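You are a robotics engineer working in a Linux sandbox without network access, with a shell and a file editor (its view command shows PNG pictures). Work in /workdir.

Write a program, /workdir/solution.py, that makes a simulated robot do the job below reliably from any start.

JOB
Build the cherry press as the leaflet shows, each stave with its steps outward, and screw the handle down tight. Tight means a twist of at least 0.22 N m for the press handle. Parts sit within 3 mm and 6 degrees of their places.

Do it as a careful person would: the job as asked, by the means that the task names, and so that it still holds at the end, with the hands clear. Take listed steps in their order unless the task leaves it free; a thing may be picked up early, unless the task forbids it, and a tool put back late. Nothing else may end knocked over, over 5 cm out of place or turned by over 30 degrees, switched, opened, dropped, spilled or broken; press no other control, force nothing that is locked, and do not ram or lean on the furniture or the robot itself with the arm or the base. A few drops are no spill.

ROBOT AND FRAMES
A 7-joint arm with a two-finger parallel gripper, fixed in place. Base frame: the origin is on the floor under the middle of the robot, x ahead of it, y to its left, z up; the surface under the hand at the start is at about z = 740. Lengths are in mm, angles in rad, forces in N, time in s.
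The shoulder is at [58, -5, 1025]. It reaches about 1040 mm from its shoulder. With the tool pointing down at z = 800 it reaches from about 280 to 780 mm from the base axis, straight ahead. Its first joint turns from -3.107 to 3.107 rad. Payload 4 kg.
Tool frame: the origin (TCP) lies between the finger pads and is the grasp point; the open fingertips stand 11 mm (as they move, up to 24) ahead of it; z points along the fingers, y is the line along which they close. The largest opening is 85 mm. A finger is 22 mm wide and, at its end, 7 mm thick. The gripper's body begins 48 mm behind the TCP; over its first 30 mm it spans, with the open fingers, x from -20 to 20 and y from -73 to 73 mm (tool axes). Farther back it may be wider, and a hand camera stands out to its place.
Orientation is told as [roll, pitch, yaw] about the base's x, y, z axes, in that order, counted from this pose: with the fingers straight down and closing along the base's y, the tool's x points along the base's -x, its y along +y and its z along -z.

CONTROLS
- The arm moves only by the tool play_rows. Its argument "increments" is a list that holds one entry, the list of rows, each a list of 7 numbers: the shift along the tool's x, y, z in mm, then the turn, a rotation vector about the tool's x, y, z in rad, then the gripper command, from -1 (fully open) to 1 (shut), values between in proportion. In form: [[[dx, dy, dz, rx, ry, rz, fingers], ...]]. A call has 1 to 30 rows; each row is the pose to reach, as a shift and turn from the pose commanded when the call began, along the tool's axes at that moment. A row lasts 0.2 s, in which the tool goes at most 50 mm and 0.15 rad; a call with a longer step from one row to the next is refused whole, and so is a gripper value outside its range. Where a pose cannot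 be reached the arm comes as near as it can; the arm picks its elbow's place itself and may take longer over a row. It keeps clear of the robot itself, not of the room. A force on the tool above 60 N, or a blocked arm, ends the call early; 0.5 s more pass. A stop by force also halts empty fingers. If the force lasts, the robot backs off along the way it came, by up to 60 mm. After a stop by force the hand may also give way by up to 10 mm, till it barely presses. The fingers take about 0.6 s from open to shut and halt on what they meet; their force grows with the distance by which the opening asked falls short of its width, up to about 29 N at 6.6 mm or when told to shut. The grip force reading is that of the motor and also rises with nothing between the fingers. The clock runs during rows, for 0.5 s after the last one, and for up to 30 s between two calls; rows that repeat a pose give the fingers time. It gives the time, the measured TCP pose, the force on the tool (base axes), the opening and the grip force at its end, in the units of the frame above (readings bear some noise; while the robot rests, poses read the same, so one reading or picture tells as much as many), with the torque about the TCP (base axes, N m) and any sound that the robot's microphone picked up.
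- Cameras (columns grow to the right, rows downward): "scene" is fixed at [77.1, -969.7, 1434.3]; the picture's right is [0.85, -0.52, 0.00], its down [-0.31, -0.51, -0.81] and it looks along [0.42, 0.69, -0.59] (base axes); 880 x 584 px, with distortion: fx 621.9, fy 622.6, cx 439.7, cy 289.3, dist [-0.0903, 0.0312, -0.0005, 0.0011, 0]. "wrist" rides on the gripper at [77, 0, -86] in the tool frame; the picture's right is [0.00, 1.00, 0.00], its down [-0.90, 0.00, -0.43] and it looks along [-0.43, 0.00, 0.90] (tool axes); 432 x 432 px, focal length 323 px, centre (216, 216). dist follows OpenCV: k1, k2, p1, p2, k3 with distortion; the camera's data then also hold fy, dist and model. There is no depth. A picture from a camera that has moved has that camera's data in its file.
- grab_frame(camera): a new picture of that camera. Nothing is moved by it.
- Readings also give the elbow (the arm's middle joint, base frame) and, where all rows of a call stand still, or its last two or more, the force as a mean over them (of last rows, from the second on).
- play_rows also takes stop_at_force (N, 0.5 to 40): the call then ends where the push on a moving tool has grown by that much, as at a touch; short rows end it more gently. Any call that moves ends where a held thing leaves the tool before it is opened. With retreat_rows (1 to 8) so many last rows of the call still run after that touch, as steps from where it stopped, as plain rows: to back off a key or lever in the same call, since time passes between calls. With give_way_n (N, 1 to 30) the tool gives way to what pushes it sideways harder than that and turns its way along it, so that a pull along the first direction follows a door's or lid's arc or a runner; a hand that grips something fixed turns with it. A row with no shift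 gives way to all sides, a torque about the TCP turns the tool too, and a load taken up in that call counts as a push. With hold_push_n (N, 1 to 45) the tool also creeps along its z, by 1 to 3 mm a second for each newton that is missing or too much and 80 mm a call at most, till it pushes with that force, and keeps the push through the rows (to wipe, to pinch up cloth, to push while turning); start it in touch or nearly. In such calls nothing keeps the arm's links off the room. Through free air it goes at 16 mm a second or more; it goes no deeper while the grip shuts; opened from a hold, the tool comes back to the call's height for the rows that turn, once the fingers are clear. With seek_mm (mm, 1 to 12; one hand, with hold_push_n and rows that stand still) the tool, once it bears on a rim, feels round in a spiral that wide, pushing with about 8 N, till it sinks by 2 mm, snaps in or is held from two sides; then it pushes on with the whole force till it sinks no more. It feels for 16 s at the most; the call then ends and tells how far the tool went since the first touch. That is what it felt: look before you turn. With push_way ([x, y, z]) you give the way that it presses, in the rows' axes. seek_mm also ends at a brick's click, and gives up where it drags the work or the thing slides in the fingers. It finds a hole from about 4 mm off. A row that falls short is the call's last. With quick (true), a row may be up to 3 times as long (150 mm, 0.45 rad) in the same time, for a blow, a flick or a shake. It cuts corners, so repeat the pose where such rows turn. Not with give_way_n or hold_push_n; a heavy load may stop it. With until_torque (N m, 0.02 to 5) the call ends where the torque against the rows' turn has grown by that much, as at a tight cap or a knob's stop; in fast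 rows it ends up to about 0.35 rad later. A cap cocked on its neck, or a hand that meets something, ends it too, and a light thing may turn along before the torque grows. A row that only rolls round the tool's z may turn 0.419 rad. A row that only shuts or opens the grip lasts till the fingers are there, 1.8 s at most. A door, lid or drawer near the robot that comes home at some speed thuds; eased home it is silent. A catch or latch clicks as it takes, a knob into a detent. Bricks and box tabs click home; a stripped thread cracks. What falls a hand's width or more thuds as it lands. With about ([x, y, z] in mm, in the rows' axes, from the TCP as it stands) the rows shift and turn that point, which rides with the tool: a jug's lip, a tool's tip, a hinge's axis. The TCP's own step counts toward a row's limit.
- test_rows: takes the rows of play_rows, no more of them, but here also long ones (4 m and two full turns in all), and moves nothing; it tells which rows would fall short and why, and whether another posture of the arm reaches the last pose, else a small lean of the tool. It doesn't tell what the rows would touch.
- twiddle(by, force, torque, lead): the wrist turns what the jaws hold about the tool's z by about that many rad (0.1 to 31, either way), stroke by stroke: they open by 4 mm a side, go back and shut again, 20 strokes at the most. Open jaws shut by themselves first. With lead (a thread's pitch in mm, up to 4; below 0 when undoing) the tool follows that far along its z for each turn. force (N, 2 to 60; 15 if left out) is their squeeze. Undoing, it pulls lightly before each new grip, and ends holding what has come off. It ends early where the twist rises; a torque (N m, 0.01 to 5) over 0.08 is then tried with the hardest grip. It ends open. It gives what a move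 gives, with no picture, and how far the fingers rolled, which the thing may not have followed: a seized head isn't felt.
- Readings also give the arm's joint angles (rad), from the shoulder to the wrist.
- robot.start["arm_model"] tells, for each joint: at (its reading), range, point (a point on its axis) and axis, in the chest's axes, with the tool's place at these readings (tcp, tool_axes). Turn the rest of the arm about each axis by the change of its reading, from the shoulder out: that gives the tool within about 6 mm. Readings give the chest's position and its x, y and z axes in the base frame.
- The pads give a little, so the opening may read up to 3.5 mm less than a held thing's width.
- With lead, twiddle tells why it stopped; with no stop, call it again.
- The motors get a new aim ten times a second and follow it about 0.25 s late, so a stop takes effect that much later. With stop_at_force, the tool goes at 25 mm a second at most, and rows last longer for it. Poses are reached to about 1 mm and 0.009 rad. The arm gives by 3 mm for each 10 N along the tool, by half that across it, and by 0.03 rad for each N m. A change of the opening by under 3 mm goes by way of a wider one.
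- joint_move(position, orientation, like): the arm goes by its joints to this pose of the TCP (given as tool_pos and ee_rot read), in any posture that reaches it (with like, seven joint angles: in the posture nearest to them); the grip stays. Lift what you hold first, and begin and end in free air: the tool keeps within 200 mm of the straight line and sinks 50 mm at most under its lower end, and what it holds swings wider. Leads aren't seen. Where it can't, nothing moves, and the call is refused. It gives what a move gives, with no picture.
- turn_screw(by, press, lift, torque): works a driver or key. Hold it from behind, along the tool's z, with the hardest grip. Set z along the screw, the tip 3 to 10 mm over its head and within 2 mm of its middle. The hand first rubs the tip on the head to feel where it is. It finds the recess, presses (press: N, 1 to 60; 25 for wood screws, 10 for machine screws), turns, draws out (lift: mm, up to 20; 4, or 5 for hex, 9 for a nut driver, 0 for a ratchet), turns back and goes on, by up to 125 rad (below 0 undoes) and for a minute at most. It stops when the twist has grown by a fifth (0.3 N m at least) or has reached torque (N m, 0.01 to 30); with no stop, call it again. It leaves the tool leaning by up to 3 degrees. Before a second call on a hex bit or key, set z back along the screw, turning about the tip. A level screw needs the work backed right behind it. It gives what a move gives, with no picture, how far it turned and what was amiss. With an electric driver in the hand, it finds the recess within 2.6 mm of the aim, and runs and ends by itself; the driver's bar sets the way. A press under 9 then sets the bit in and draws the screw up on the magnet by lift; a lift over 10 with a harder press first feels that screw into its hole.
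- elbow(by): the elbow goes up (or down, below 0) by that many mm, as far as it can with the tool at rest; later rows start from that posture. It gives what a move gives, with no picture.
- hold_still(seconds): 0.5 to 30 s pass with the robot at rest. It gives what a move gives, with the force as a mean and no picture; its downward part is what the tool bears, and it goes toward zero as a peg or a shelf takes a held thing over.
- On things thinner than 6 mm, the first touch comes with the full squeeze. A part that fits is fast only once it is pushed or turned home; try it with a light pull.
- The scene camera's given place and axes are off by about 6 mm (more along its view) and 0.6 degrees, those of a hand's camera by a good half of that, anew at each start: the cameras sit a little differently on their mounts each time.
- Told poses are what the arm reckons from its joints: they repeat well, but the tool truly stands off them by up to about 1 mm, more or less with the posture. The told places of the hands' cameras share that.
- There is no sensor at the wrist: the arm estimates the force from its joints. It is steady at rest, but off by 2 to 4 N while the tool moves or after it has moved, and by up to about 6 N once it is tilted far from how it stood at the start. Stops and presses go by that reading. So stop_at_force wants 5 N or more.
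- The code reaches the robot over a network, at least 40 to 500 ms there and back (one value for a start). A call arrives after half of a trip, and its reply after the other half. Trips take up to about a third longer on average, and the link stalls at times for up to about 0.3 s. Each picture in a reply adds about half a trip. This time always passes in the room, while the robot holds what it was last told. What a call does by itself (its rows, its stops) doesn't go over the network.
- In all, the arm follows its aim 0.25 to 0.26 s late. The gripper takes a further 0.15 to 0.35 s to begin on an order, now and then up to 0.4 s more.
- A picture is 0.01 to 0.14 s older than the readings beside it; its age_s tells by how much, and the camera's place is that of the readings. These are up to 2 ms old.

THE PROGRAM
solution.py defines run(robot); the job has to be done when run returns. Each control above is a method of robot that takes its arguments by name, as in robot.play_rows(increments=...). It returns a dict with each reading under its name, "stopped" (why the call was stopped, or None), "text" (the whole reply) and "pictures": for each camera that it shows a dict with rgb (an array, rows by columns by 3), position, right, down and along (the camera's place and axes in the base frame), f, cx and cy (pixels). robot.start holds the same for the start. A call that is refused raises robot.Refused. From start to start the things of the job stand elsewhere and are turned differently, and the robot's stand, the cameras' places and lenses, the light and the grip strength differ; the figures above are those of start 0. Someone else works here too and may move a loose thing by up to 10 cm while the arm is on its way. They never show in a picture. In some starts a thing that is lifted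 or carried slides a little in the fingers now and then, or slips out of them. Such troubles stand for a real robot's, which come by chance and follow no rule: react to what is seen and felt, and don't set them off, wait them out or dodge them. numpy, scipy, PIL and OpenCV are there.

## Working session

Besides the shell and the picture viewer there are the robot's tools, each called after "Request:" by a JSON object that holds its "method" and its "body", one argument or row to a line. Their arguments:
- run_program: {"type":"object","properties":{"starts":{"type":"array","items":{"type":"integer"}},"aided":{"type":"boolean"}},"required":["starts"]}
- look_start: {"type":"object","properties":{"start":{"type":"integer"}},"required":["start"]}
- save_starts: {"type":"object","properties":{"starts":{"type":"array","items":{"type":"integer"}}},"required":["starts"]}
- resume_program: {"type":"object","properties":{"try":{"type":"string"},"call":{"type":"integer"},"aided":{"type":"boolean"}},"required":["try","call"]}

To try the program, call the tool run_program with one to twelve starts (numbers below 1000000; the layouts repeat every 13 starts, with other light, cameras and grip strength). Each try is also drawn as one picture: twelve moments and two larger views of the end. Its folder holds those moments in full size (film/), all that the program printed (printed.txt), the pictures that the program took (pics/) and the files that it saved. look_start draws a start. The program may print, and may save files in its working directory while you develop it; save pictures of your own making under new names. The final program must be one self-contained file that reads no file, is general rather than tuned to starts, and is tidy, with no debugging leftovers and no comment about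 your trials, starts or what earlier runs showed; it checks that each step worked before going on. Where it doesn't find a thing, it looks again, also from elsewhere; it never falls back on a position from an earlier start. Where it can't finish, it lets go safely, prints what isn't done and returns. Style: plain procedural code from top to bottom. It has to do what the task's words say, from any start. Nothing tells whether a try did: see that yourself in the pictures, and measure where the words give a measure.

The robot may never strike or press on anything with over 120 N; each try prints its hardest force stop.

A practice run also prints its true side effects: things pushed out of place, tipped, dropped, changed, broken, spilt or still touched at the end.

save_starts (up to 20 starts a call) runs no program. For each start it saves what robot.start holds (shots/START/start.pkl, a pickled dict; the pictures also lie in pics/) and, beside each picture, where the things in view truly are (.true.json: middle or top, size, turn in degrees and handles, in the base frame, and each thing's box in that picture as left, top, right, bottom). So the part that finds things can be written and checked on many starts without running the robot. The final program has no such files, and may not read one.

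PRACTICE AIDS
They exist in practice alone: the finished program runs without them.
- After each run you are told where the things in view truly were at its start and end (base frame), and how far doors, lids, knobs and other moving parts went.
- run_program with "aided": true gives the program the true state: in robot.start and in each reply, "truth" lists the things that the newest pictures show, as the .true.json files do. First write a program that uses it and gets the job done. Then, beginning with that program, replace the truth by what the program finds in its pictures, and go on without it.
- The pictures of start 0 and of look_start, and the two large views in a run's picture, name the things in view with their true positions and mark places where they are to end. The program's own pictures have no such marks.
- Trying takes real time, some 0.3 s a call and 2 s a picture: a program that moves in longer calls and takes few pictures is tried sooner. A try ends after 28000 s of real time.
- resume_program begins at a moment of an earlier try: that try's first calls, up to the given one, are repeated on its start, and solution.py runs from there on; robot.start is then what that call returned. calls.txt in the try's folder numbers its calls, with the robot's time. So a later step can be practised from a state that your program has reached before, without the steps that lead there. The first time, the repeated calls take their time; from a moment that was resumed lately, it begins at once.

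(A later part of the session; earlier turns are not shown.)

```bash
cd /workdir; mkdir -p dev; cat > dev/base0.py <<'EOF'
import numpy as np, cv2, pickle, time
from scipy.spatial.transform import Rotation as Rot
R0=np.diag([-1.,1.,-1.])
S={}
def rv(v): return Rot.from_rotvec(np.asarray(v,float)).as_matrix()
def unit(v):
    v=np.asarray(v,float); return v/np.linalg.norm(v)
def note(r):
    S['r']=r; S['p']=np.array(r['tool_pos'],float); S['R']=Rot.from_euler('xyz',r['ee_rot']).as_matrix()@R0
    return r
def init(robot):
    S['robot']=robot; S['g']=-1; note(robot.start); S['shots']=[]
def show(r,tag=''):
    print(tag,r['clock'],r['tool_pos'],r['ee_rot'],'F',r['force'],'M',r['moment'],'w',r['grip_width'],r['finger_force'],r['stopped'],r.get('sound'))
def move(p,R=None,g=None,step=40,ast=0.14,hold=0,**kw):
    if g is not None: S['g']=g
    if R is None: R=S['R']
    p=np.asarray(p,float)
    while True:
        d=S['R'].T@(p-S['p']); w=Rot.from_matrix(S['R'].T@R).as_rotvec()
        n=max(1,int(np.ceil(max(np.linalg.norm(d)/step,np.linalg.norm(w)/ast))))
        rows=[[*map(float,d*k/n),*map(float,w*k/n),S['g']] for k in range(1,n+1)]
        rows+=[rows[-1]]*hold
        r=note(S['robot'].play_rows(increments=[rows[:30]],**kw))
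        if len(rows)<=30 or r['stopped']: return r
def jmove(p,R,like=None):
    kw={} if like is None else dict(like=list(map(float,like)))
    return note(S['robot'].joint_move(position=list(map(float,p)),orientation=list(map(float,Rot.from_matrix(R@R0.T).as_euler('xyz'))),**kw))
def snap(tag,cam='wrist'):
    r=S['robot'].grab_frame(camera=cam)
    S['shots'].append(dict(tag=tag,pic=r['pictures'][cam],truth=r.get('truth'),p=S['p'],R=S['R'],r={k:v for k,v in S['r'].items() if k!='pictures'}))
    return r
def dump(): pickle.dump(S['shots'],open('shots.pkl','wb'))
CAMP=np.array([77,0,-86.]); CAMR=np.array([[0,1,0],[-.9027,0,-.4304],[-.4304,0,.9027]]).T
def campose(c,along,right):
    a=unit(along); r=np.asarray(right,float); r=unit(r-a*(r@a)); Rc=np.c_[r,np.cross(a,r),a]
    R=Rot.from_matrix(Rc@CAMR.T).as_matrix()
    return np.asarray(c)-R@CAMP,R
def toolR(yaw,tilt=0): return rv([0,0,yaw])@rv([0,-tilt,0])@R0
def lookat(t,dist,yaw,tilt=0):
    R=toolR(yaw,tilt); c=np.asarray(t,float)-dist*(R@CAMR[:,2]); return c-R@CAMP,R
EOF
python3 -c "
import json,numpy as np,cv2
c=json.load(open('shots/0/pics/000_scene.json'))
K=np.array([[c['f'],0,c['cx']],[0,c['fy'],c['cy']],[0,0,1]]);R=np.c_[c['right'],c['down'],c['along']];o=np.array(c['position'])
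def ray(u,v):
    x=cv2.undistortPoints(np.array([[[u,v]]],float),K,np.array(c['dist']))[0,0];return R@np.r_[x,1]
def pl(u,v,z=740):
    d=ray(u,v);return o+d*(z-o[2])/d[2]
a=pl(556,246);b=pl(727,366.5);print(a,b,np.linalg.norm(a-b))
for z in (920,940,960,980): print(pl(630,108,z),pl(837,198,z))
print(pl(794,326))
print('rack',pl(364,205,752),pl(427,184,752),pl(480,221,752))
print('jar',pl(457,140),pl(489,152))
print('table',pl(240,179),pl(880,400))
"
```

```text
[ 853.77204289 -158.72022619  740.        ] [ 858.45263493 -589.61445706  740.        ] 430.91965160752534
[1200.3444138    12.38142423  920.        ] [1202.0837092  -508.00961366  920.        ]
[1156.66389994  -25.80957029  940.        ] [1158.33555796 -525.96374107  940.        ]
[1112.98338609  -64.00056482  960.        ] [1114.58740671 -543.91786848  960.        ]
[1069.30287223 -102.19155935  980.        ] [1070.83925547 -561.87199588  980.        ]
[1050.49579458 -586.30147191  740.        ]
rack [579.30469219 189.39921932 752.        ] [754.76403265 205.07246435 752.        ] [763.99658671  -7.97483524 752.        ]
jar [976.63941659 417.61203981 740.        ] [1006.62394111  303.58757537  740.        ]
table [379.77989568 499.65504789 740.        ] [1004.48367023 -771.48085443  740.        ]
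```

```bash
cd /workdir; cat dev/base0.py > solution.py; cat >> solution.py <<'EOF'
def run(robot):
    init(robot)
    print([m for m in dir(robot) if not m.startswith('_')])
    t=time.time()
    r=move([500,-100,1120]); print(r['text'],list(r.keys()),list(r['pictures'].keys()),time.time()-t)
    for yaw in (0,1.2,-1.2):
        p,R=lookat([592,-177,800],300,yaw,-0.2); show(move(p,R)); r=snap('pan')
    print(r['text'],list(r.keys()),r.get('truth'),time.time()-t)
    n=np.array([-.87,0,.5]); up=np.array([.5,0,.87])
    move([650,-300,1100],toolR(0,.5))
    for h,ys in ((225,(-220,-325,-425,-530)),(140,(-530,-425,-325,-220)),(55,(-220,-325,-425,-490))):
        for y in ys:
            c=np.array([856,y,740])+up*(h+12)+n*(150 if h>100 else 160)
            p,R=campose(c,-n,[0,1,0]); show(move(p,R)); snap('leaf')
    move([650,-400,1100],toolR(0,0))
    print(time.time()-t)
    dump()
EOF
```

```text
(no output)
```

Request:
{"method": "run_program", "body": {
  "starts": [0],
  "aided": true
}}

```text
start 0: the program ran to its end; ended at 27 s after 33 calls; force stops 0; side effects: none; picture: runs/002_start0/film.png
truly, at the start (base frame, mm): cherry press pan middle [592.0, -177.0, 844.0], turned 87.0 degrees; oak stave middle [455.0, 108.0, 747.0], turned 154.0 degrees; oak stave middle [771.0, -98.0, 749.0], turned 105.0 degrees; oak stave middle [783.0, 82.0, 749.0], turned 43.0 degrees; oak stave middle [485.0, 33.0, 749.0], turned 13.0 degrees; oak stave middle [466.0, 166.0, 763.0], turned -16.0 degrees; oak stave middle [665.0, 247.0, 749.0], turned -113.0 degrees; oak stave middle [830.0, 86.0, 757.0], turned -59.0 degrees; oak stave middle [423.0, -117.0, 749.0], turned -93.0 degrees; wide hoop middle [433.0, -476.0, 748.0], turned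 70.0 degrees; narrow hoop middle [645.0, -380.0, 748.0], turned -90.0 degrees; pressing plunger middle [724.0, -582.0, 790.0], turned -76.0 degrees; spacer block middle [387.0, 131.0, 748.0], turned 178.0 degrees; spacer block middle [492.0, 317.0, 748.0], turned -156.0 degrees; thrust collar middle [411.0, -260.0, 746.0], turned -64.0 degrees; press handle middle [553.0, -671.0, 756.0], turned 128.0 degrees
truly, at the end (base frame, mm): cherry press pan middle [592.0, -177.0, 844.0], turned 87.0 degrees; oak stave middle [455.0, 108.0, 747.0], turned 154.0 degrees; oak stave middle [771.0, -98.0, 749.0], turned 105.0 degrees; oak stave middle [783.0, 82.0, 749.0], turned 43.0 degrees; oak stave middle [485.0, 33.0, 749.0], turned 13.0 degrees; oak stave middle [466.0, 166.0, 763.0], turned -16.0 degrees; oak stave middle [665.0, 247.0, 749.0], turned -113.0 degrees; oak stave middle [830.0, 86.0, 757.0], turned -59.0 degrees; oak stave middle [423.0, -117.0, 749.0], turned -93.0 degrees; wide hoop middle [433.0, -476.0, 748.0], turned 70.0 degrees; narrow hoop middle [645.0, -380.0, 748.0], turned -90.0 degrees; pressing plunger middle [724.0, -582.0, 790.0], turned -76.0 degrees; spacer block middle [387.0, 131.0, 748.0], turned 178.0 degrees; thrust collar middle [411.0, -260.0, 746.0], turned -64.0 degrees; press handle middle [553.0, -671.0, 756.0], turned 128.0 degrees; cherry press leaflet middle [927.0, -388.0, 873.0], turned -89.0 degrees
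8.0, 107.0], 'yaw': -93.0, 'tilt': 90, 'foot_top_z': [740.0, 758.0]}, {'name': 'wide hoop', 'centre': [433.0, -476.0, 748.0], 'size': [182.0, 133.0, 16.0], 'yaw': 70.0, 'tilt': 0, 'foot_top_z': [740.0, 756.0]}, {'name': 'narrow hoop', 'centre': [645.0, -380.0, 748.0], 'size': [174.0, 125.0, 16.0], 'yaw': -90.0, 'tilt': 0, 'foot_top_z': [740.0, 756.0]}, {'name': 'pressing plunger', 'centre': [724.0, -582.0, 790.0], 'size': [92.0, 90.0, 100.0], 'yaw': -76.0, 'tilt': 0, 'foot_top_z': [740.0, 840.0]}, {'name': 'spacer block', 'centre': [387.0, 131.0, 748.0], 'size': [84.0, 36.0, 16.0], 'yaw': 178.0, 'tilt': 0, 'foot_top_z': [740.0, 756.0]}, {'name': 'spacer block', 'centre': [492.0, 317.0, 748.0], 'size': [84.0, 36.0, 16.0], 'yaw': -156.0, 'tilt': 0, 'foot_top_z': [740.0, 756.0]}, {'name': 'thrust collar', 'centre': [411.0, -260.0, 746.0], 'size': [34.0, 32.0, 12.0], 'yaw': -64.0, 'tilt': 0, 'foot_top_z': [740.0, 752.0]}, {'name': 'press handle', 'centre': [553.0, -671.0, 756.0], 'size': [129.0, 31.0, 32.0], 'yaw': 128.0, 'tilt': 0, 'foot_top_z': [740.0, 772.0]}] 5.548052787780762
 13.8 [740.5, -277.9, 1067.2] [0.005, -0.532, -0.007] F [-1.5, 1.1, 0.7] M [0.16, 0.07, -0.11] w 85.1 0.1 None None
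 14.8 [742.4, -278.3, 1065.8] [0.005, -0.532, -0.007] F [1.8, 1.3, -0.7] M [0.17, 0.36, -0.27] w 85.1 0.0 None None
 15.6 [743.3, -278.7, 1066.3] [0.005, -0.531, -0.007] F [-1.7, 1.3, 0.4] M [0.1, -0.04, -0.3] w 85.1 0.1 None None
 16.6 [743.5, -279.6, 1065.0] [0.0, -0.536, -0.01] F [-0.5, 2.2, 3.1] M [0.05, 0.33, -0.33] w 85.1 0.0 None None
 17.5 [744.4, -280.1, 1064.8] [0.0, -0.536, -0.01] F [-1.4, -0.9, 0.7] M [0.38, 0.11, -0.07] w 85.1 0.1 None None
 18.4 [744.7, -281.6, 1062.9] [0.0, -0.536, -0.01] F [-1.7, -0.2, -0.4] M [0.28, -0.08, -0.03] w 85.1 0.1 None None
 19.3 [747.7, -282.5, 1060.0] [0.011, -0.541, -0.023] F [-1.7, -0.1, -0.7] M [0.3, -0.03, -0.15] w 85.1 0.2 None None
 20.5 [789.6, -268.0, 1023.9] [0.002, -0.553, -0.019] F [-1.6, -0.6, -1.3] M [0.28, -0.24, -0.12] w 85.1 0.0 None None
 22.3 [863.6, -219.2, 851.4] [0.0, -0.609, -0.005] F [-1.0, -1.1, -1.3] M [0.3, -0.02, -0.1] w 85.1 0.1 None None
 24.1 [862.5, -257.7, 851.6] [-0.002, -0.611, -0.005] F [-1.5, -1.4, 0.9] M [0.42, 0.06, 0.02] w 85.1 0.0 None None
 24.9 [861.7, -260.9, 850.7] [0.0, -0.611, -0.014] F [0.5, 1.9, 2.3] M [-0.09, 0.47, -0.27] w 85.1 0.2 None None
 25.8 [860.3, -268.7, 850.9] [-0.005, -0.616, -0.019] F [-1.4, 0.1, 0.5] M [0.22, -0.05, -0.23] w 85.1 0.0 None None
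19.781035661697388
```

```bash
cd /workdir; ls runs runs/002_start0 runs/002_start0/*/; cut -c1-600 runs/002_start0/printed.txt | head -50; head -12 runs/002_start0/calls.txt | cut -c1-300; python3 -c "
import pickle
s=pickle.load(open('runs/002_start0/shots.pkl','rb'))
print(s[4]['r']['text']);print(s[11]['r']['text'])"
```

```text
runs:
002_start0

runs/002_start0:
calls.txt
film
film.png
pics
printed.txt
shots.pkl
solution.py

runs/002_start0/film/:
00_0s.png
01_0s.png
02_7s.png
03_7s.png
04_12s.png
05_12s.png
06_18s.png
07_18s.png
08_24s.png
09_24s.png
10_27s.png
11_27s.png

runs/002_start0/pics/:
000_scene.json
000_scene.png
000_wrist.json
000_wrist.png
003_wrist.json
003_wrist.png
006_wrist.json
006_wrist.png
008_wrist.json
008_wrist.png
012_wrist.json
012_wrist.png
014_wrist.json
014_wrist.png
016_wrist.json
016_wrist.png
018_wrist.json
018_wrist.png
021_wrist.json
021_wrist.png
023_wrist.json
023_wrist.png
025_wrist.json
025_wrist.png
027_wrist.json
027_wrist.png
029_wrist.json
029_wrist.png
032_wrist.json
032_wrist.png
034_wrist.json
034_wrist.png
036_wrist.json
036_wrist.png
['Refused', 'start']
clock: 2.5
tool_pos: [499.9, -99.6, 1119.9]
ee_rot: [0.0, -0.002, 0.0]
force: [-2.0, 1.5, 0.4]
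moment: [-0.12, -0.2, -0.14]
grip_width: 85.1
finger_force: 0.1
joint angles: [-0.775, 0.476, -0.967, 1.196, 0.389, 1.653, 3.04]
elbow: [189.0, -138.0, 1401.2]
joints allow a turn about the tool's z of: [6.283, -0.524]
chest position: [0.1, -0.2, 1024.8]
chest axes: [[1.0, 0.0, 0.0], [0.0, 1.0, 0.0], [0.0, 0.0, 1.0]] ['stopped', 'text', 'clock', 'tool_pos', 'ee_rot', 'force', 'moment', 'grip_width', 'finger_force', 'joint angles', 'elbow', "joints allow a turn about the tool's z of", 'chest position', 'chest axes', 'truth', 'pictures'] [] 0.9995543956756592
 4.8 [578.1, -176.8, 992.2] [0.002, 0.203, 0.0] F [-0.1, 0.3, -1.4] M [-0.13, -0.07, -0.2] w 85.1 0.0 None None
 7.0 [578.1, -178.9, 990.7] [-0.007, 0.197, 0.192] F [1.2, -0.4, -1.1] M [0.01, 0.16, -0.2] w 85.1 0.1 None None
 9.6 [586.5, -164.2, 991.5] [-0.004, 0.204, -1.201] F [-2.2, 0.0, -1.8] M [0.22, -0.23, -0.12] w 85.1 0.1 None None
taken ['stopped', 'text', 'taken', 'truth', 'pictures'] [{'name': 'cherry press pan', 'centre': [592.0, -177.0, 844.0], 'size': [188.0, 216.0, 208.0], 'yaw': 87.0, 'tilt': 0, 'foot_top_z': [740.0, 948.0]}, {'name': 'oak stave', 'centre': [455.0, 108.0, 747.0], 'size': [34.0, 18.0, 107.0], 'yaw': 154.0, 'tilt': 95, 'foot_top_z': [732.0, 762.0]}, {'name': 'oak stave', 'centre': [771.0, -98.0, 749.0], 'size': [34.0, 18.0, 107.0], 'yaw': 105.0, 'tilt': 90, 'foot_top_z': [740.0, 758.0]}, {'name': 'oak stave', 'centre': [783.0, 82.0, 749.0], 'size': [34.0, 18.0, 107.0], 'yaw': 43.0, 'tilt': 90, 'foo
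 13.8 [740.5, -277.9, 1067.2] [0.005, -0.532, -0.007] F [-1.5, 1.1, 0.7] M [0.16, 0.07, -0.11] w 85.1 0.1 None None
 14.8 [742.4, -278.3, 1065.8] [0.005, -0.532, -0.007] F [1.8, 1.3, -0.7] M [0.17, 0.36, -0.27] w 85.1 0.0 None None
 15.6 [743.3, -278.7, 1066.3] [0.005, -0.531, -0.007] F [-1.7, 1.3, 0.4] M [0.1, -0.04, -0.3] w 85.1 0.1 None None
 16.6 [743.5, -279.6, 1065.0] [0.0, -0.536, -0.01] F [-0.5, 2.2, 3.1] M [0.05, 0.33, -0.33] w 85.1 0.0 None None
 17.5 [744.4, -280.1, 1064.8] [0.0, -0.536, -0.01] F [-1.4, -0.9, 0.7] M [0.38, 0.11, -0.07] w 85.1 0.1 None None
 18.4 [744.7, -281.6, 1062.9] [0.0, -0.536, -0.01] F [-1.7, -0.2, -0.4] M [0.28, -0.08, -0.03] w 85.1 0.1 None None
 19.3 [747.7, -282.5, 1060.0] [0.011, -0.541, -0.023] F [-1.7, -0.1, -0.7] M [0.3, -0.03, -0.15] w 85.1 0.2 None None
 20.5 [789.6, -268.0, 1023.9] [0.002, -0.553, -0.019] F [-1.6, -0.6, -1.3] M [0.28, -0.24, -0.12] w 85.1 0.0 None None
 22.3 [863.6, -219.2, 851.4] [0.0, -0.609, -0.005] F [-1.0, -1.1, -1.3] M [0.3, -0.02, -0.1] w 85.1 0.1 None None
 24.1 [862.5, -257.7, 851.6] [-0.002, -0.611, -0.005] F [-1.5, -1.4, 0.9] M [0.42, 0.06, 0.02] w 85.1 0.0 None None
 24.9 [861.7, -260.9, 850.7] [0.0, -0.611, -0.014] F [0.5, 1.9, 2.3] M [-0.09, 0.47, -0.27] w 85.1 0.2 None None
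 25.8 [860.3, -268.7, 850.9] [-0.005, -0.616, -0.019] F [-1.4, 0.1, 0.5] M [0.22, -0.05, -0.23] w 85.1 0.0 None None
19.781035661697388
1 2.5 s play_rows
2 4.8 s play_rows
3 4.9 s grab_frame
4 7.0 s play_rows
5 7.0 s grab_frame
6 9.6 s play_rows
7 9.7 s grab_frame
8 12.4 s play_rows
9 13.8 s play_rows
10 13.9 s grab_frame
11 14.8 s play_rows
12 14.8 s grab_frame
clock: 14.8
tool_pos: [742.4, -278.3, 1065.8]
ee_rot: [0.005, -0.532, -0.007]
force: [1.8, 1.3, -0.7]
moment: [0.17, 0.36, -0.27]
grip_width: 85.1
finger_force: 0.0
joint angles: [-0.827, 1.234, -1.979, 0.838, 1.616, 1.564, 3.067]
elbow: [317.0, -299.9, 1170.0]
out of reach, approached as far as the arm can: row 1 (row 1: joint 7 at its end (1 is at the shoulder); short by 37.0 mm and 0.017 rad)
joints allow a turn about the tool's z of: [6.109, 0.0]
chest position: [0.1, -0.2, 1024.8]
chest axes: [[1.0, 0.0, 0.0], [0.0, 1.0, 0.0], [0.0, 0.0, 1.0]]
clock: 22.3
tool_pos: [863.6, -219.2, 851.4]
ee_rot: [0.0, -0.609, -0.005]
force: [-1.0, -1.1, -1.3]
moment: [0.3, -0.02, -0.1]
grip_width: 85.1
finger_force: 0.1
joint angles: [-0.66, 1.559, -1.834, 0.841, 1.845, 1.175, 2.962]
elbow: [384.0, -267.9, 1036.1]
joints allow a turn about the tool's z of: [6.283, 0.0]
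chest position: [0.1, -0.2, 1024.8]
chest axes: [[1.0, 0.0, 0.0], [0.0, 1.0, 0.0], [0.0, 0.0, 1.0]]
```

```bash
cd /workdir; cat >> dev/base0.py <<'EOF'
def axrot(a,t):
    x,y,z=a;c=np.cos(t);s=np.sin(t);C=1-c
    return np.array([[c+x*x*C,x*y*C-z*s,x*z*C+y*s],[y*x*C+z*s,c+y*y*C,y*z*C-x*s],[z*x*C-y*s,z*y*C+x*s,c+z*z*C]])
def setarm(st):
    m=st['arm_model']; c=np.array(st['chest position'])
    S['arm']=dict(at=np.array(m['at']),lim=np.array(m['range']),pt=np.array(m['point'])+c,ax=np.array([unit(a) for a in m['axis']]),tcp=np.array(m['tcp'])+c,R=Rot.from_matrix(np.array(m['tool_axes']).T).as_matrix())
def fk(q):
    A=S['arm'];R=np.eye(3);t=np.zeros(3);P=[];X=[]
    for i in range(7):
        P.append(R@A['pt'][i]+t);X.append(R@A['ax'][i])
        M=axrot(A['ax'][i],q[i]-A['at'][i]); t=t+R@(A['pt'][i]-M@A['pt'][i]); R=R@M
    return R@A['tcp']+t,R@A['R'],np.array(P),np.array(X)
def ik(p,R,q,pull=0.3,it=60):
    q=np.array(q,float);lim=S['arm']['lim']
    for k in range(it):
        a,B,P,X=fk(q)
        e=np.r_[(p-a)/300,Rot.from_matrix(R@B.T).as_rotvec()]
        J=np.r_[np.cross(X,a-P).T/300,X.T]
        Ji=J.T@np.linalg.inv(J@J.T+1e-3*np.eye(6))
        z=np.zeros(7); z[2]=-q[2]*pull*(k<it-15)
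        dq=Ji@e+z-Ji@(J@z)
        q=q+dq*min(1,.4/max(1e-9,abs(dq).max()))
        q[6]=(q[6]+np.pi)%(2*np.pi)-np.pi
        q[:6]=np.clip(q[:6],lim[:6,0],lim[:6,1])
    return q if np.linalg.norm(e)<3e-3 else None
def go(p,R):
    az=np.arctan2(p[1],p[0]-60)
    q=ik(np.asarray(p,float),R,[az,.5,0,1.5,0,1.1,0])
    if q is None: print('no ik',p); return None
    try:
        r=jmove(p,R,np.clip(q,-3.05,3.05))
    except S['robot'].Refused as e:
        print('refused',e); return None
    print(np.round(q,2),r['joint angles'],np.round(S['p']-p,1),r['clock'],r['stopped'])
    return r
EOF
python3 -c "
exec(open('dev/base0.py').read())
np.set_printoptions(precision=3,suppress=True)
for i in (0,3,5):
  st=pickle.load(open(f'shots/{i}/start.pkl','rb'));setarm(st)
  print(st['joint angles'],st['arm_model']['at'],st['arm_model']['range'][0],st['arm_model']['range'][6])
  p,R,P,X=fk(np.zeros(7));print(p,R.ravel(),np.c_[P,X])
st=pickle.load(open(f'shots/0/start.pkl','rb'));setarm(st)
for s in pickle.load(open('runs/002_start0/shots.pkl','rb'))[::2]:
  p,R,P,X=fk(s['r']['joint angles']);print(p-s['p'],Rot.from_matrix(R@s['R'].T).as_rotvec(),P[3]-s['r']['elbow'])
for i in range(13): print(pickle.load(open(f'shots/{i}/start.pkl','rb'))['joint angles'])
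"
```

```text
[-0.457, 0.428, -0.986, 1.613, 0.368, 1.299, 2.555] [-0.45745, 0.42813, -0.98594, 1.61303, 0.36757, 1.29887, 2.55446] [-3.05433, 3.05433] [-3.05433, 3.05433]
[  59.957    1.155 2069.409] [-1.  0. -0. -0. -1. -0. -0. -0.  1.] [[  60.1     -0.2    896.4      0.       0.       1.   ]
 [  60.067   -5.566 1024.8      0.       1.       0.   ]
 [  60.108  -11.92  1235.208    0.       0.      -1.   ]
 [  60.039   -5.542 1445.563    0.       1.       0.   ]
 [  60.002    0.828 1654.02     0.       0.      -1.   ]
 [  59.986    0.956 1759.909   -0.       1.      -0.   ]
 [  59.942    1.174 1927.409    0.       0.      -1.   ]]
[1.04, 0.295, -0.04, 1.503, 0.012, 1.344, 2.061] [1.04022, 0.29461, -0.03962, 1.50255, 0.01187, 1.34478, 2.06123] [-3.05433, 3.05433] [-3.05433, 3.05433]
[  59.951    1.326 2069.387] [-1. -0. -0.  0. -1. -0. -0. -0.  1.] [[  60.1      0.     896.4      0.       0.       1.   ]
 [  60.099   -5.334 1024.8     -0.       1.       0.   ]
 [  60.047  -11.733 1235.147    0.      -0.      -1.   ]
 [  60.042   -5.365 1445.538   -0.       1.      -0.   ]
 [  60.068    1.018 1654.04     0.      -0.      -1.   ]
 [  60.036    1.186 1759.887    0.       1.      -0.   ]
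 [  59.975    1.342 1927.387    0.       0.      -1.   ]]
[-1.602, 0.377, -0.002, 1.47, 0.0, 1.293, -1.541] [-1.60221, 0.37769, -0.00244, 1.47009, 0.0007, 1.29381, -1.54147] [-3.05433, 3.05433] [-3.05433, 3.05433]
[  59.934    1.487 2069.463] [-1. -0. -0.  0. -1. -0. -0. -0.  1.] [[  60.       0.2    896.5      0.       0.       1.   ]
 [  59.97    -5.204 1024.9      0.       1.       0.   ]
 [  60.004  -11.561 1235.345   -0.      -0.      -1.   ]
 [  59.998   -5.215 1445.66     0.       1.      -0.   ]
 [  60.004    1.193 1654.104    0.       0.      -1.   ]
 [  59.955    1.342 1759.963    0.       1.      -0.   ]
 [  59.861    1.513 1927.463    0.       0.      -1.   ]]
[ 0.148 -0.77   0.432] [-0.001 -0.002  0.001] [-0.357  0.557  0.546]
[ 0.542 -0.765 -0.408] [-0.001 -0.001 -0.002] [ 0.284  0.134 -0.395]
[-0.189 -0.392 -0.7  ] [-0.001  0.001  0.   ] [ 0.118 -0.806 -0.661]
[-0.205  0.058  0.339] [ 0.001 -0.001  0.001] [-0.372 -0.205  0.547]
[-0.155 -0.97  -0.066] [ 0.001 -0.    -0.001] [-0.165 -0.405  0.07 ]
[ 0.006 -0.496  0.512] [-0.    -0.001 -0.001] [-0.044  0.086  0.08 ]
[-0.229 -0.13  -1.187] [0.002 0.003 0.   ] [ 0.171 -0.386 -0.621]
[ 0.475 -0.261  0.283] [-0.001 -0.002 -0.   ] [ 0.083 -0.199 -0.433]
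[-0.457, 0.428, -0.986, 1.613, 0.368, 1.299, 2.555]
[-0.534, 0.429, -1.183, 1.468, 0.396, 1.51, 2.501]
[0.487, 0.48, -0.22, 1.293, 0.103, 1.379, 2.438]
[1.04, 0.295, -0.04, 1.503, 0.012, 1.344, 2.061]
[1.861, -0.627, 1.147, 1.63, 0.576, 1.765, 2.468]
[-1.602, 0.377, -0.002, 1.47, 0.0, 1.293, -1.541]
[0.939, 0.281, -0.021, 1.518, 0.007, 1.342, 2.183]
[0.691, 0.236, -0.01, 1.325, 0.002, 1.581, 2.44]
[1.271, 0.279, -0.003, 1.485, 0.0, 1.377, 1.868]
[0.901, 0.257, 0.026, 1.33, -0.007, 1.555, 2.265]
[-0.949, 0.173, 0.026, 1.471, -0.005, 1.497, -2.164]
[0.716, 0.251, -0.005, 1.388, 0.002, 1.501, 2.423]
[1.335, 0.112, -0.003, 1.597, 0.0, 1.433, 1.805]
```

```bash
cd /workdir; cat dev/base0.py > solution.py; cat >> solution.py <<'EOF'
def run(robot):
    init(robot); setarm(robot.start)
    t=time.time()
    go(np.array([500,0,1100]),toolR(np.pi))
    for yaw in (1.57,3.14,4.6):
        p,R=lookat([592,-177,800],300,yaw,-0.2); go(p,R); r=snap('pan')
    p,R=lookat([592,-177,800],300,3.14,-0.44); go(p,R); r=snap('pan')
    n=np.array([-.87,0,.5]); up=np.array([.5,0,.87])
    go(np.array([700,-300,1100]),toolR(1.57,0))
    for h,ys in ((225,(-230,-335,-440,-540)),(140,(-540,-440,-335,-230)),(55,(-260,-335,-440,-540))):
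        for y in ys:
            t0=np.array([856,y,740])+up*(h)
            a=unit([.62,-.25,-.75]) if h<200 else unit([.75,-.2,-.6])
            c=t0-a*160
            p,R=campose(c,a,[-.7,0,-.7]); go(p,R); snap('leaf')
    move(S['p']+[-80,0,200])
    for tag,c,d in (('nhoop',[645,-380,748],220),('plunger',[724,-582,790],220),('handle',[553,-671,756],170),('whoop',[433,-476,748],220),('collar',[411,-260,746],150)):
        az=np.arctan2(c[1],c[0]-60)
        far=np.hypot(c[1],c[0]-60)>700
        for yaw,tl in (((.3,.3),(1.57,0)) if far else ((.4,0.3),(1.57,-.3))):
            R=toolR(az+yaw,tl)
            if far and yaw>1: R=rv(np.array([np.sin(az),-np.cos(az),0])*.6)@R
            p=np.array(c)-d*(R@CAMR[:,2])-R@CAMP
            go(p+[0,0,100],R); go(p,R); snap(tag); move(S['p']+[0,0,100])
    go(np.array([380,-200,1050]),toolR(1))
    for tag,c,d in (('stave',[423,-117,749],150),('stave',[455,108,749],170),('rack',[670,90,752],220),('stave',[665,247,749],150),('block',[492,317,749],150)):
        az=np.arctan2(c[1],c[0]-60)
        for yaw,tl in ((.4,0.3),(1.57,-.3),(2.0,.4)):
            R=toolR(az+yaw,tl)
            p=np.array(c)-d*(R@CAMR[:,2])-R@CAMP
            go(p+[0,0,100],R); go(p,R); snap(tag); move(S['p']+[0,0,100])
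    print(time.time()-t)
    dump()
EOF
```

```text
(no output)
```

Request:
{"method": "run_program", "body": {
  "starts": [0],
  "aided": true
}}

```text
start 0: the program ran to its end; ended at 212 s after 127 calls; force stops 0; side effects: none; picture: runs/003_start0/film.png
truly, at the start (base frame, mm): cherry press pan middle [592.0, -177.0, 844.0], turned 87.0 degrees; oak stave middle [455.0, 108.0, 747.0], turned 154.0 degrees; oak stave middle [771.0, -98.0, 749.0], turned 105.0 degrees; oak stave middle [783.0, 82.0, 749.0], turned 43.0 degrees; oak stave middle [485.0, 33.0, 749.0], turned 13.0 degrees; oak stave middle [466.0, 166.0, 763.0], turned -16.0 degrees; oak stave middle [665.0, 247.0, 749.0], turned -113.0 degrees; oak stave middle [830.0, 86.0, 757.0], turned -59.0 degrees; oak stave middle [423.0, -117.0, 749.0], turned -93.0 degrees; wide hoop middle [433.0, -476.0, 748.0], turned 70.0 degrees; narrow hoop middle [645.0, -380.0, 748.0], turned -90.0 degrees; pressing plunger middle [724.0, -582.0, 790.0], turned -76.0 degrees; spacer block middle [387.0, 131.0, 748.0], turned 178.0 degrees; spacer block middle [492.0, 317.0, 748.0], turned -156.0 degrees; thrust collar middle [411.0, -260.0, 746.0], turned -64.0 degrees; press handle middle [553.0, -671.0, 756.0], turned 128.0 degrees
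truly, at the end (base frame, mm): cherry press pan middle [592.0, -177.0, 844.0], turned 87.0 degrees; oak stave middle [455.0, 108.0, 747.0], turned 154.0 degrees; oak stave middle [771.0, -98.0, 749.0], turned 105.0 degrees; oak stave middle [783.0, 82.0, 749.0], turned 43.0 degrees; oak stave middle [485.0, 33.0, 749.0], turned 13.0 degrees; oak stave middle [466.0, 166.0, 763.0], turned -16.0 degrees; oak stave middle [665.0, 247.0, 749.0], turned -113.0 degrees; oak stave middle [830.0, 86.0, 757.0], turned -59.0 degrees; oak stave middle [423.0, -117.0, 749.0], turned -93.0 degrees; wide hoop middle [433.0, -476.0, 748.0], turned 70.0 degrees; narrow hoop middle [645.0, -380.0, 748.0], turned -90.0 degrees; pressing plunger middle [724.0, -582.0, 790.0], turned -76.0 degrees; spacer block middle [387.0, 131.0, 748.0], turned 178.0 degrees; spacer block middle [492.0, 317.0, 748.0], turned -156.0 degrees; thrust collar middle [411.0, -260.0, 746.0], turned -64.0 degrees; press handle middle [553.0, -671.0, 756.0], turned 128.0 degrees
.43  0.74 -2.18] [0.562, 0.625, 0.037, 1.909, 0.407, 0.731, -2.161] [ 0.1 -0.3 -0.2] 144.8 None
[-0.01  0.58  0.    1.61 -0.32  1.24 -0.72] [-0.014, 0.576, -0.01, 1.604, -0.312, 1.243, -0.73] [-0.4 -0.6  0.1] 150.7 None
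[-0.01  0.74  0.    1.7  -0.36  1.   -0.63] [-0.01, 0.738, 0.0, 1.696, -0.363, 1.007, -0.621] [ 0.4 -0.5 -0.2] 152.1 None
[ 0.03  0.52  0.    1.52 -0.2   0.85 -2.52] [0.058, 0.52, 0.042, 1.511, -0.222, 0.866, -2.496] [-0.   0.1 -0.2] 159.3 None
[ 0.04  0.65  0.01  1.65 -0.27  0.6  -2.42] [0.038, 0.651, 0.014, 1.653, -0.284, 0.593, -2.403] [-0.2  0.2 -0.3] 160.8 None
[ 0.32  0.85  0.    0.86  0.3   1.49 -1.78] [0.319, 0.845, 0.007, 0.866, 0.288, 1.487, -1.768] [-0.1  0.6 -0.2] 164.9 None
[ 0.32  0.92  0.    1.04  0.31  1.25 -1.85] [0.328, 0.922, 0.028, 1.038, 0.286, 1.246, -1.834] [ 0.3  0.2 -0.4] 166.3 None
no ik [702.73978616  39.55524903 948.81790992]
[-0.09  1.24  0.    0.42 -0.32  1.73 -0.92] [-0.094, 1.239, -0.033, 0.424, -0.288, 1.724, -0.923] [-0.1  0.3 -0. ] 170.9 None
[ 0.32  0.75  0.    1.28 -0.18  0.85 -2.57] [0.34, 0.744, 0.038, 1.283, -0.216, 0.859, -2.546] [-0.5  0.2  0.7] 177.9 None
[ 0.33  0.88  0.01  1.38 -0.24  0.63 -2.5 ] [0.33, 0.878, 0.021, 1.375, -0.258, 0.637, -2.484] [-0.3  0.  -0.1] 179.3 None
[ 0.56  1.01  0.    0.76  0.3   1.44 -1.8 ] [0.569, 1.009, 0.005, 0.759, 0.297, 1.436, -1.794] [-0.2  0.8 -0.2] 183.7 None
[ 0.56  1.11  0.    0.88  0.31  1.23 -1.86] [0.574, 1.105, 0.024, 0.878, 0.293, 1.227, -1.854] [-0.1 -0.1 -0.1] 185.1 None
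[ 0.22  1.3   0.    0.11 -0.35  1.94 -1.07] [0.222, 1.304, -0.024, 0.113, -0.328, 1.936, -1.07] [-0.2  0.3  0.1] 189.2 None
[ 0.22  1.31  0.    0.43 -0.33  1.64 -0.96] [0.215, 1.309, -0.023, 0.424, -0.312, 1.637, -0.962] [ 0.2 -0.4 -0. ] 190.8 None
[ 0.55  0.51  0.    1.74 -0.24  0.64 -2.49] [0.569, 0.511, 0.028, 1.733, -0.251, 0.649, -2.471] [0.1 0.3 0. ] 197.1 None
[ 0.57  0.69  0.03  1.83 -0.42  0.39 -2.28] [0.548, 0.688, 0.002, 1.831, -0.389, 0.38, -2.309] [-0.2  0.1 -0.6] 198.6 None
[ 0.85  0.71  0.    1.37  0.32  1.14 -1.93] [0.86, 0.714, 0.024, 1.368, 0.304, 1.143, -1.92] [0.2 0.7 1. ] 202.8 None
[ 0.85  0.85  0.    1.46  0.37  0.93 -2.02] [0.866, 0.853, 0.031, 1.459, 0.337, 0.923, -2.002] [-0.3 -0.2  0.2] 204.2 None
[ 0.44  0.83  0.    1.14 -0.32  1.42 -0.85] [0.431, 0.834, -0.009, 1.14, -0.319, 1.419, -0.86] [-0.2 -0.2  0.1] 209.4 None
[ 0.44  0.96  0.    1.23 -0.34  1.22 -0.78] [0.428, 0.962, -0.016, 1.229, -0.33, 1.215, -0.792] [-0.5 -0.3 -0.9] 210.8 None
120.24337029457092
```

```bash
cd /workdir; cat > dev/util.py <<'EOF'
import numpy as np,cv2,pickle
np.set_printoptions(precision=2,suppress=True,linewidth=170)
def mont(ims,cols,path,scale=1,labels=None):
    out=[]
    for i,m in enumerate(ims):
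        m=np.ascontiguousarray(m)
        if m.ndim==2: m=np.dstack([m]*3)
        if scale!=1: m=cv2.resize(m,None,fx=scale,fy=scale,interpolation=cv2.INTER_CUBIC if scale>1 else cv2.INTER_AREA)
        m=m.copy()
        cv2.putText(m,str(labels[i] if labels else i),(4,16),0,.55,(255,255,0),1,cv2.LINE_AA); out.append(m)
    h=max(m.shape[0] for m in out);w=max(m.shape[1] for m in out)
    out=[np.pad(m,((0,h-m.shape[0]),(0,w-m.shape[1]),(0,0))) for m in out]
    while len(out)%cols: out.append(out[0]*0)
    cv2.imwrite(path,np.vstack([np.hstack(out[i:i+cols]) for i in range(0,len(out),cols)])[:,:,::-1])
EOF
python3 -c "
exec(open('dev/util.py').read())
s=pickle.load(open('runs/003_start0/shots.pkl','rb'))
print([(i,x['tag']) for i,x in enumerate(s)])
mont([x['pic']['rgb'] for x in s[:4]],2,'v/a.png',1.8)
# leaflet mosaic
up=np.array([.5,0,.866]);o=np.array([927,-388,873.])
ims=[]
for x in s[4:16]:
    c=x['pic'];Rc=np.c_[c['right'],c['down'],c['along']];K=np.array([[c['f'],0,c['cx']],[0,c['f'],c['cy']],[0,0,1]])
    n=np.array([-.866,0,.5]);pos=np.array(c['position']);t=pos+Rc[:,2]*((o-pos)@n)/(Rc[:,2]@n)
    ex=np.array([0,-1,0.])/3.2;ey=-up/3.2
    H=K@Rc.T@np.c_[ex,ey,t-pos-ex*240-ey*220]
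    ims.append(cv2.warpPerspective(c['rgb'],H,(480,440),flags=cv2.WARP_INVERSE_MAP|cv2.INTER_CUBIC))
mont(ims[:4]+ims[4:8][::-1]+ims[8:],4,'v/b.png')
"
```

```text
[(0, 'pan'), (1, 'pan'), (2, 'pan'), (3, 'pan'), (4, 'leaf'), (5, 'leaf'), (6, 'leaf'), (7, 'leaf'), (8, 'leaf'), (9, 'leaf'), (10, 'leaf'), (11, 'leaf'), (12, 'leaf'), (13, 'leaf'), (14, 'leaf'), (15, 'leaf'), (16, 'nhoop'), (17, 'nhoop'), (18, 'plunger'), (19, 'plunger'), (20, 'handle'), (21, 'handle'), (22, 'whoop'), (23, 'whoop'), (24, 'collar'), (25, 'collar'), (26, 'stave'), (27, 'stave'), (28, 'stave'), (29, 'stave'), (30, 'stave'), (31, 'stave'), (32, 'rack'), (33, 'rack'), (34, 'rack'), (35, 'stave'), (36, 'stave'), (37, 'stave'), (38, 'block'), (39, 'block'), (40, 'block')]
```

View /workdir/v/a.png

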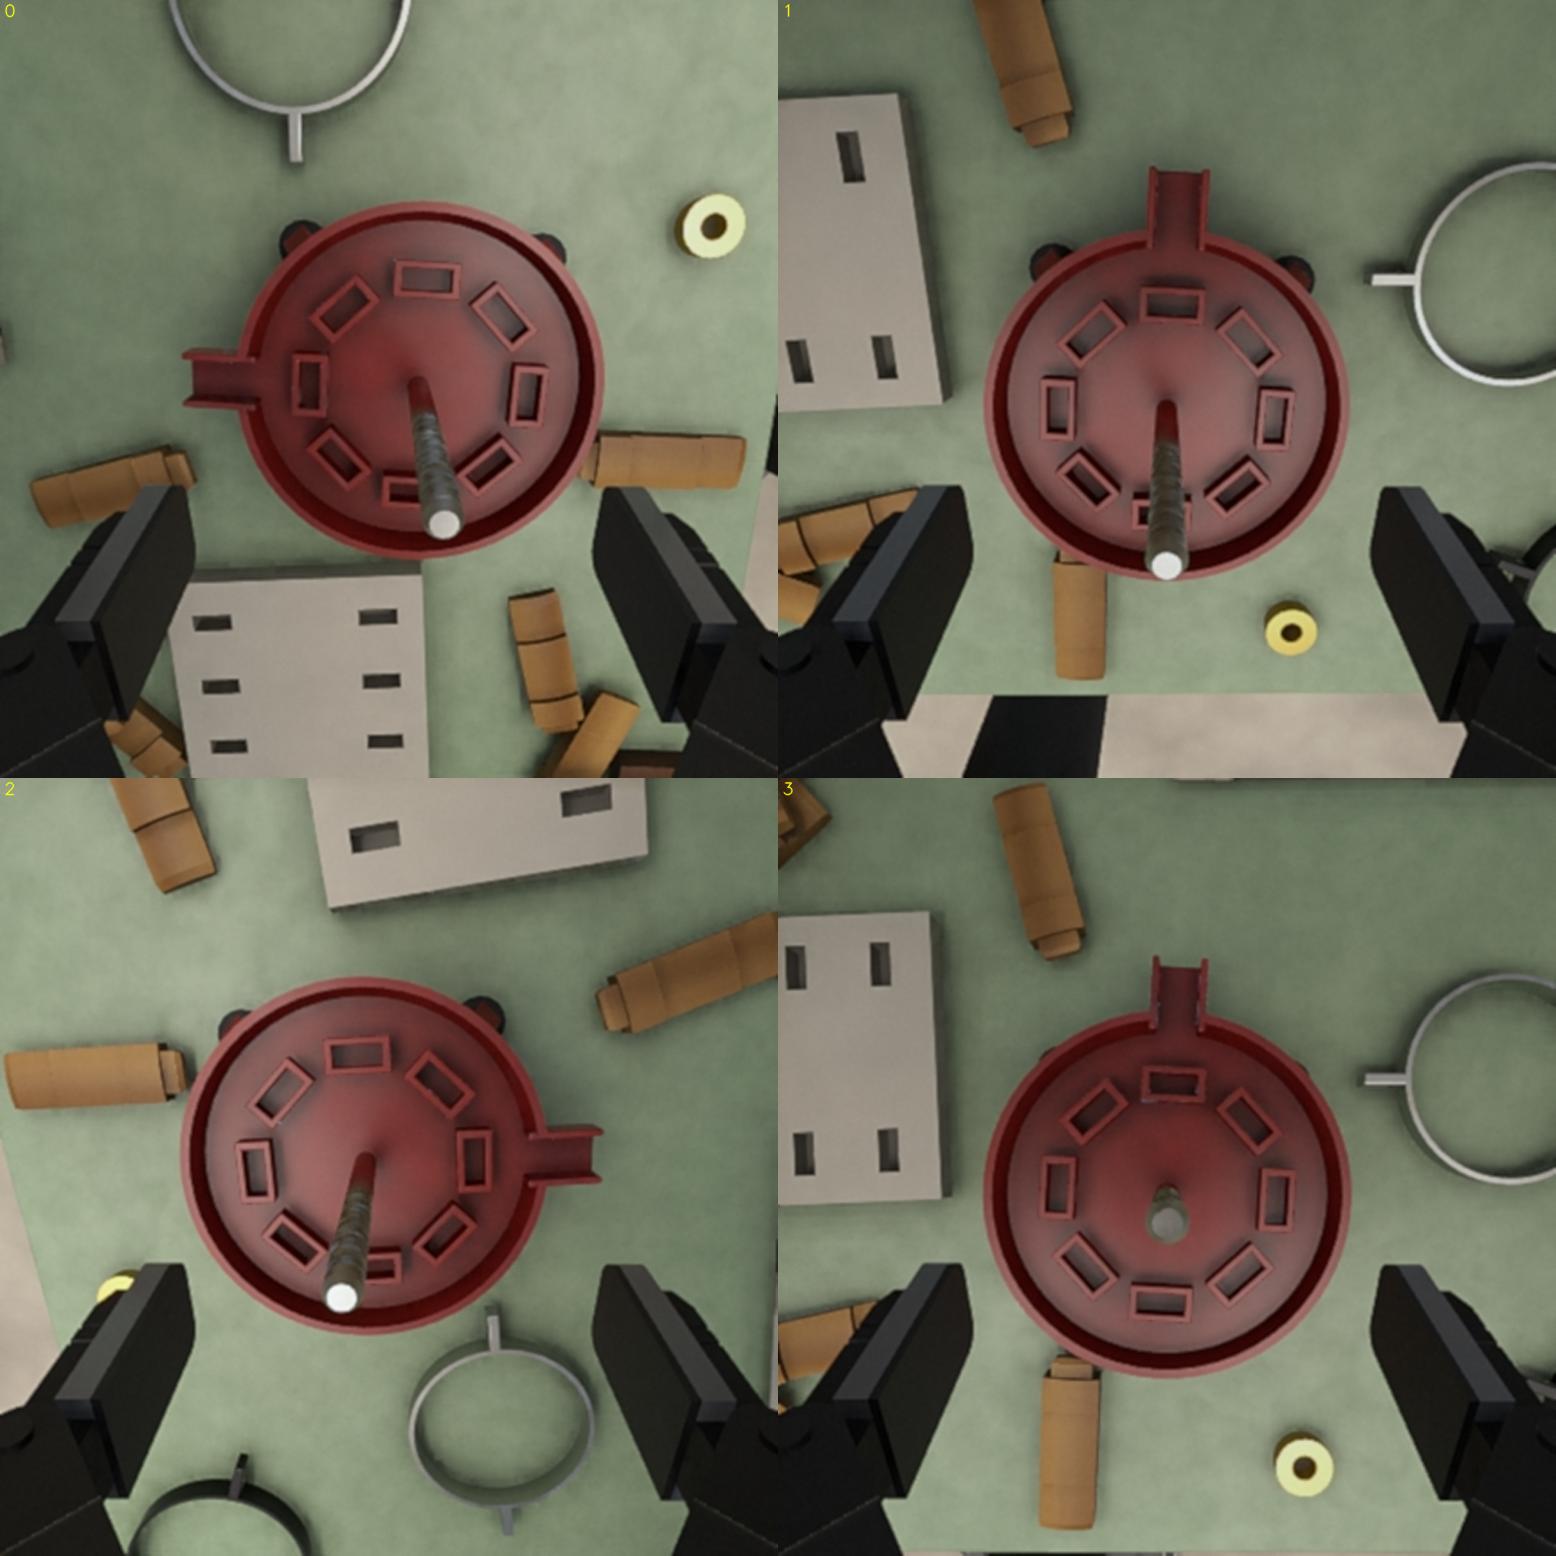

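View /workdir/v/b.png

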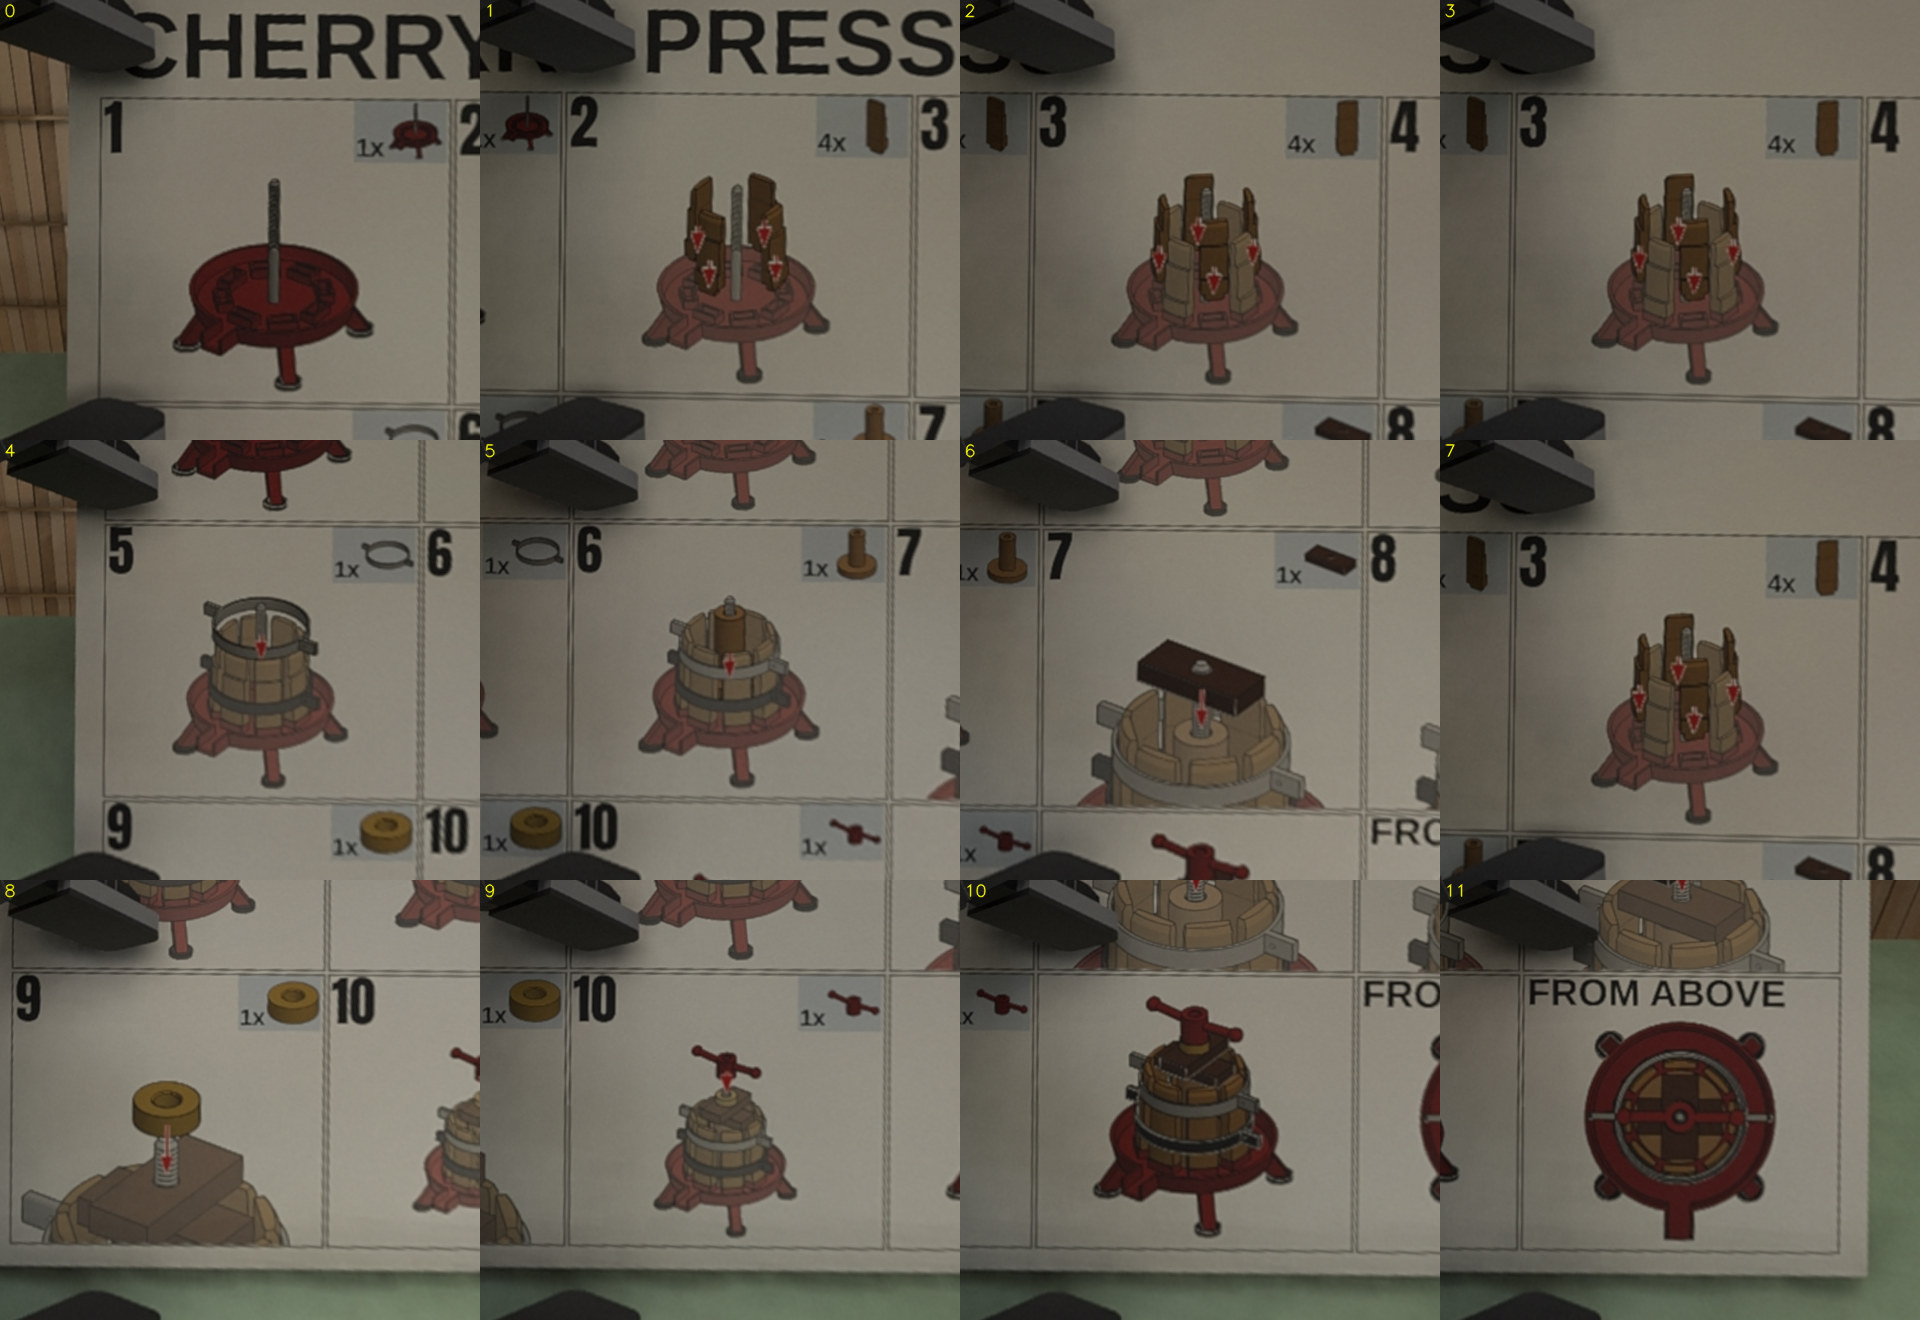

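```bash
cd /workdir; python3 -c "
exec(open('dev/util.py').read())
s=pickle.load(open('runs/003_start0/shots.pkl','rb'))
mont([s[i]['pic']['rgb'] for i in (16,17,18,19,20,21,22,23,24,25,32,38)],4,'v/a.png',1,(16,17,18,19,20,21,22,23,24,25,32,38))
I=(26,27,28,29,30,31,35,36,37)
mont([s[i]['pic']['rgb'][50:370,56:376] for i in I],3,'v/b.png',1.8,I)
"
```

```text
(no output)
```

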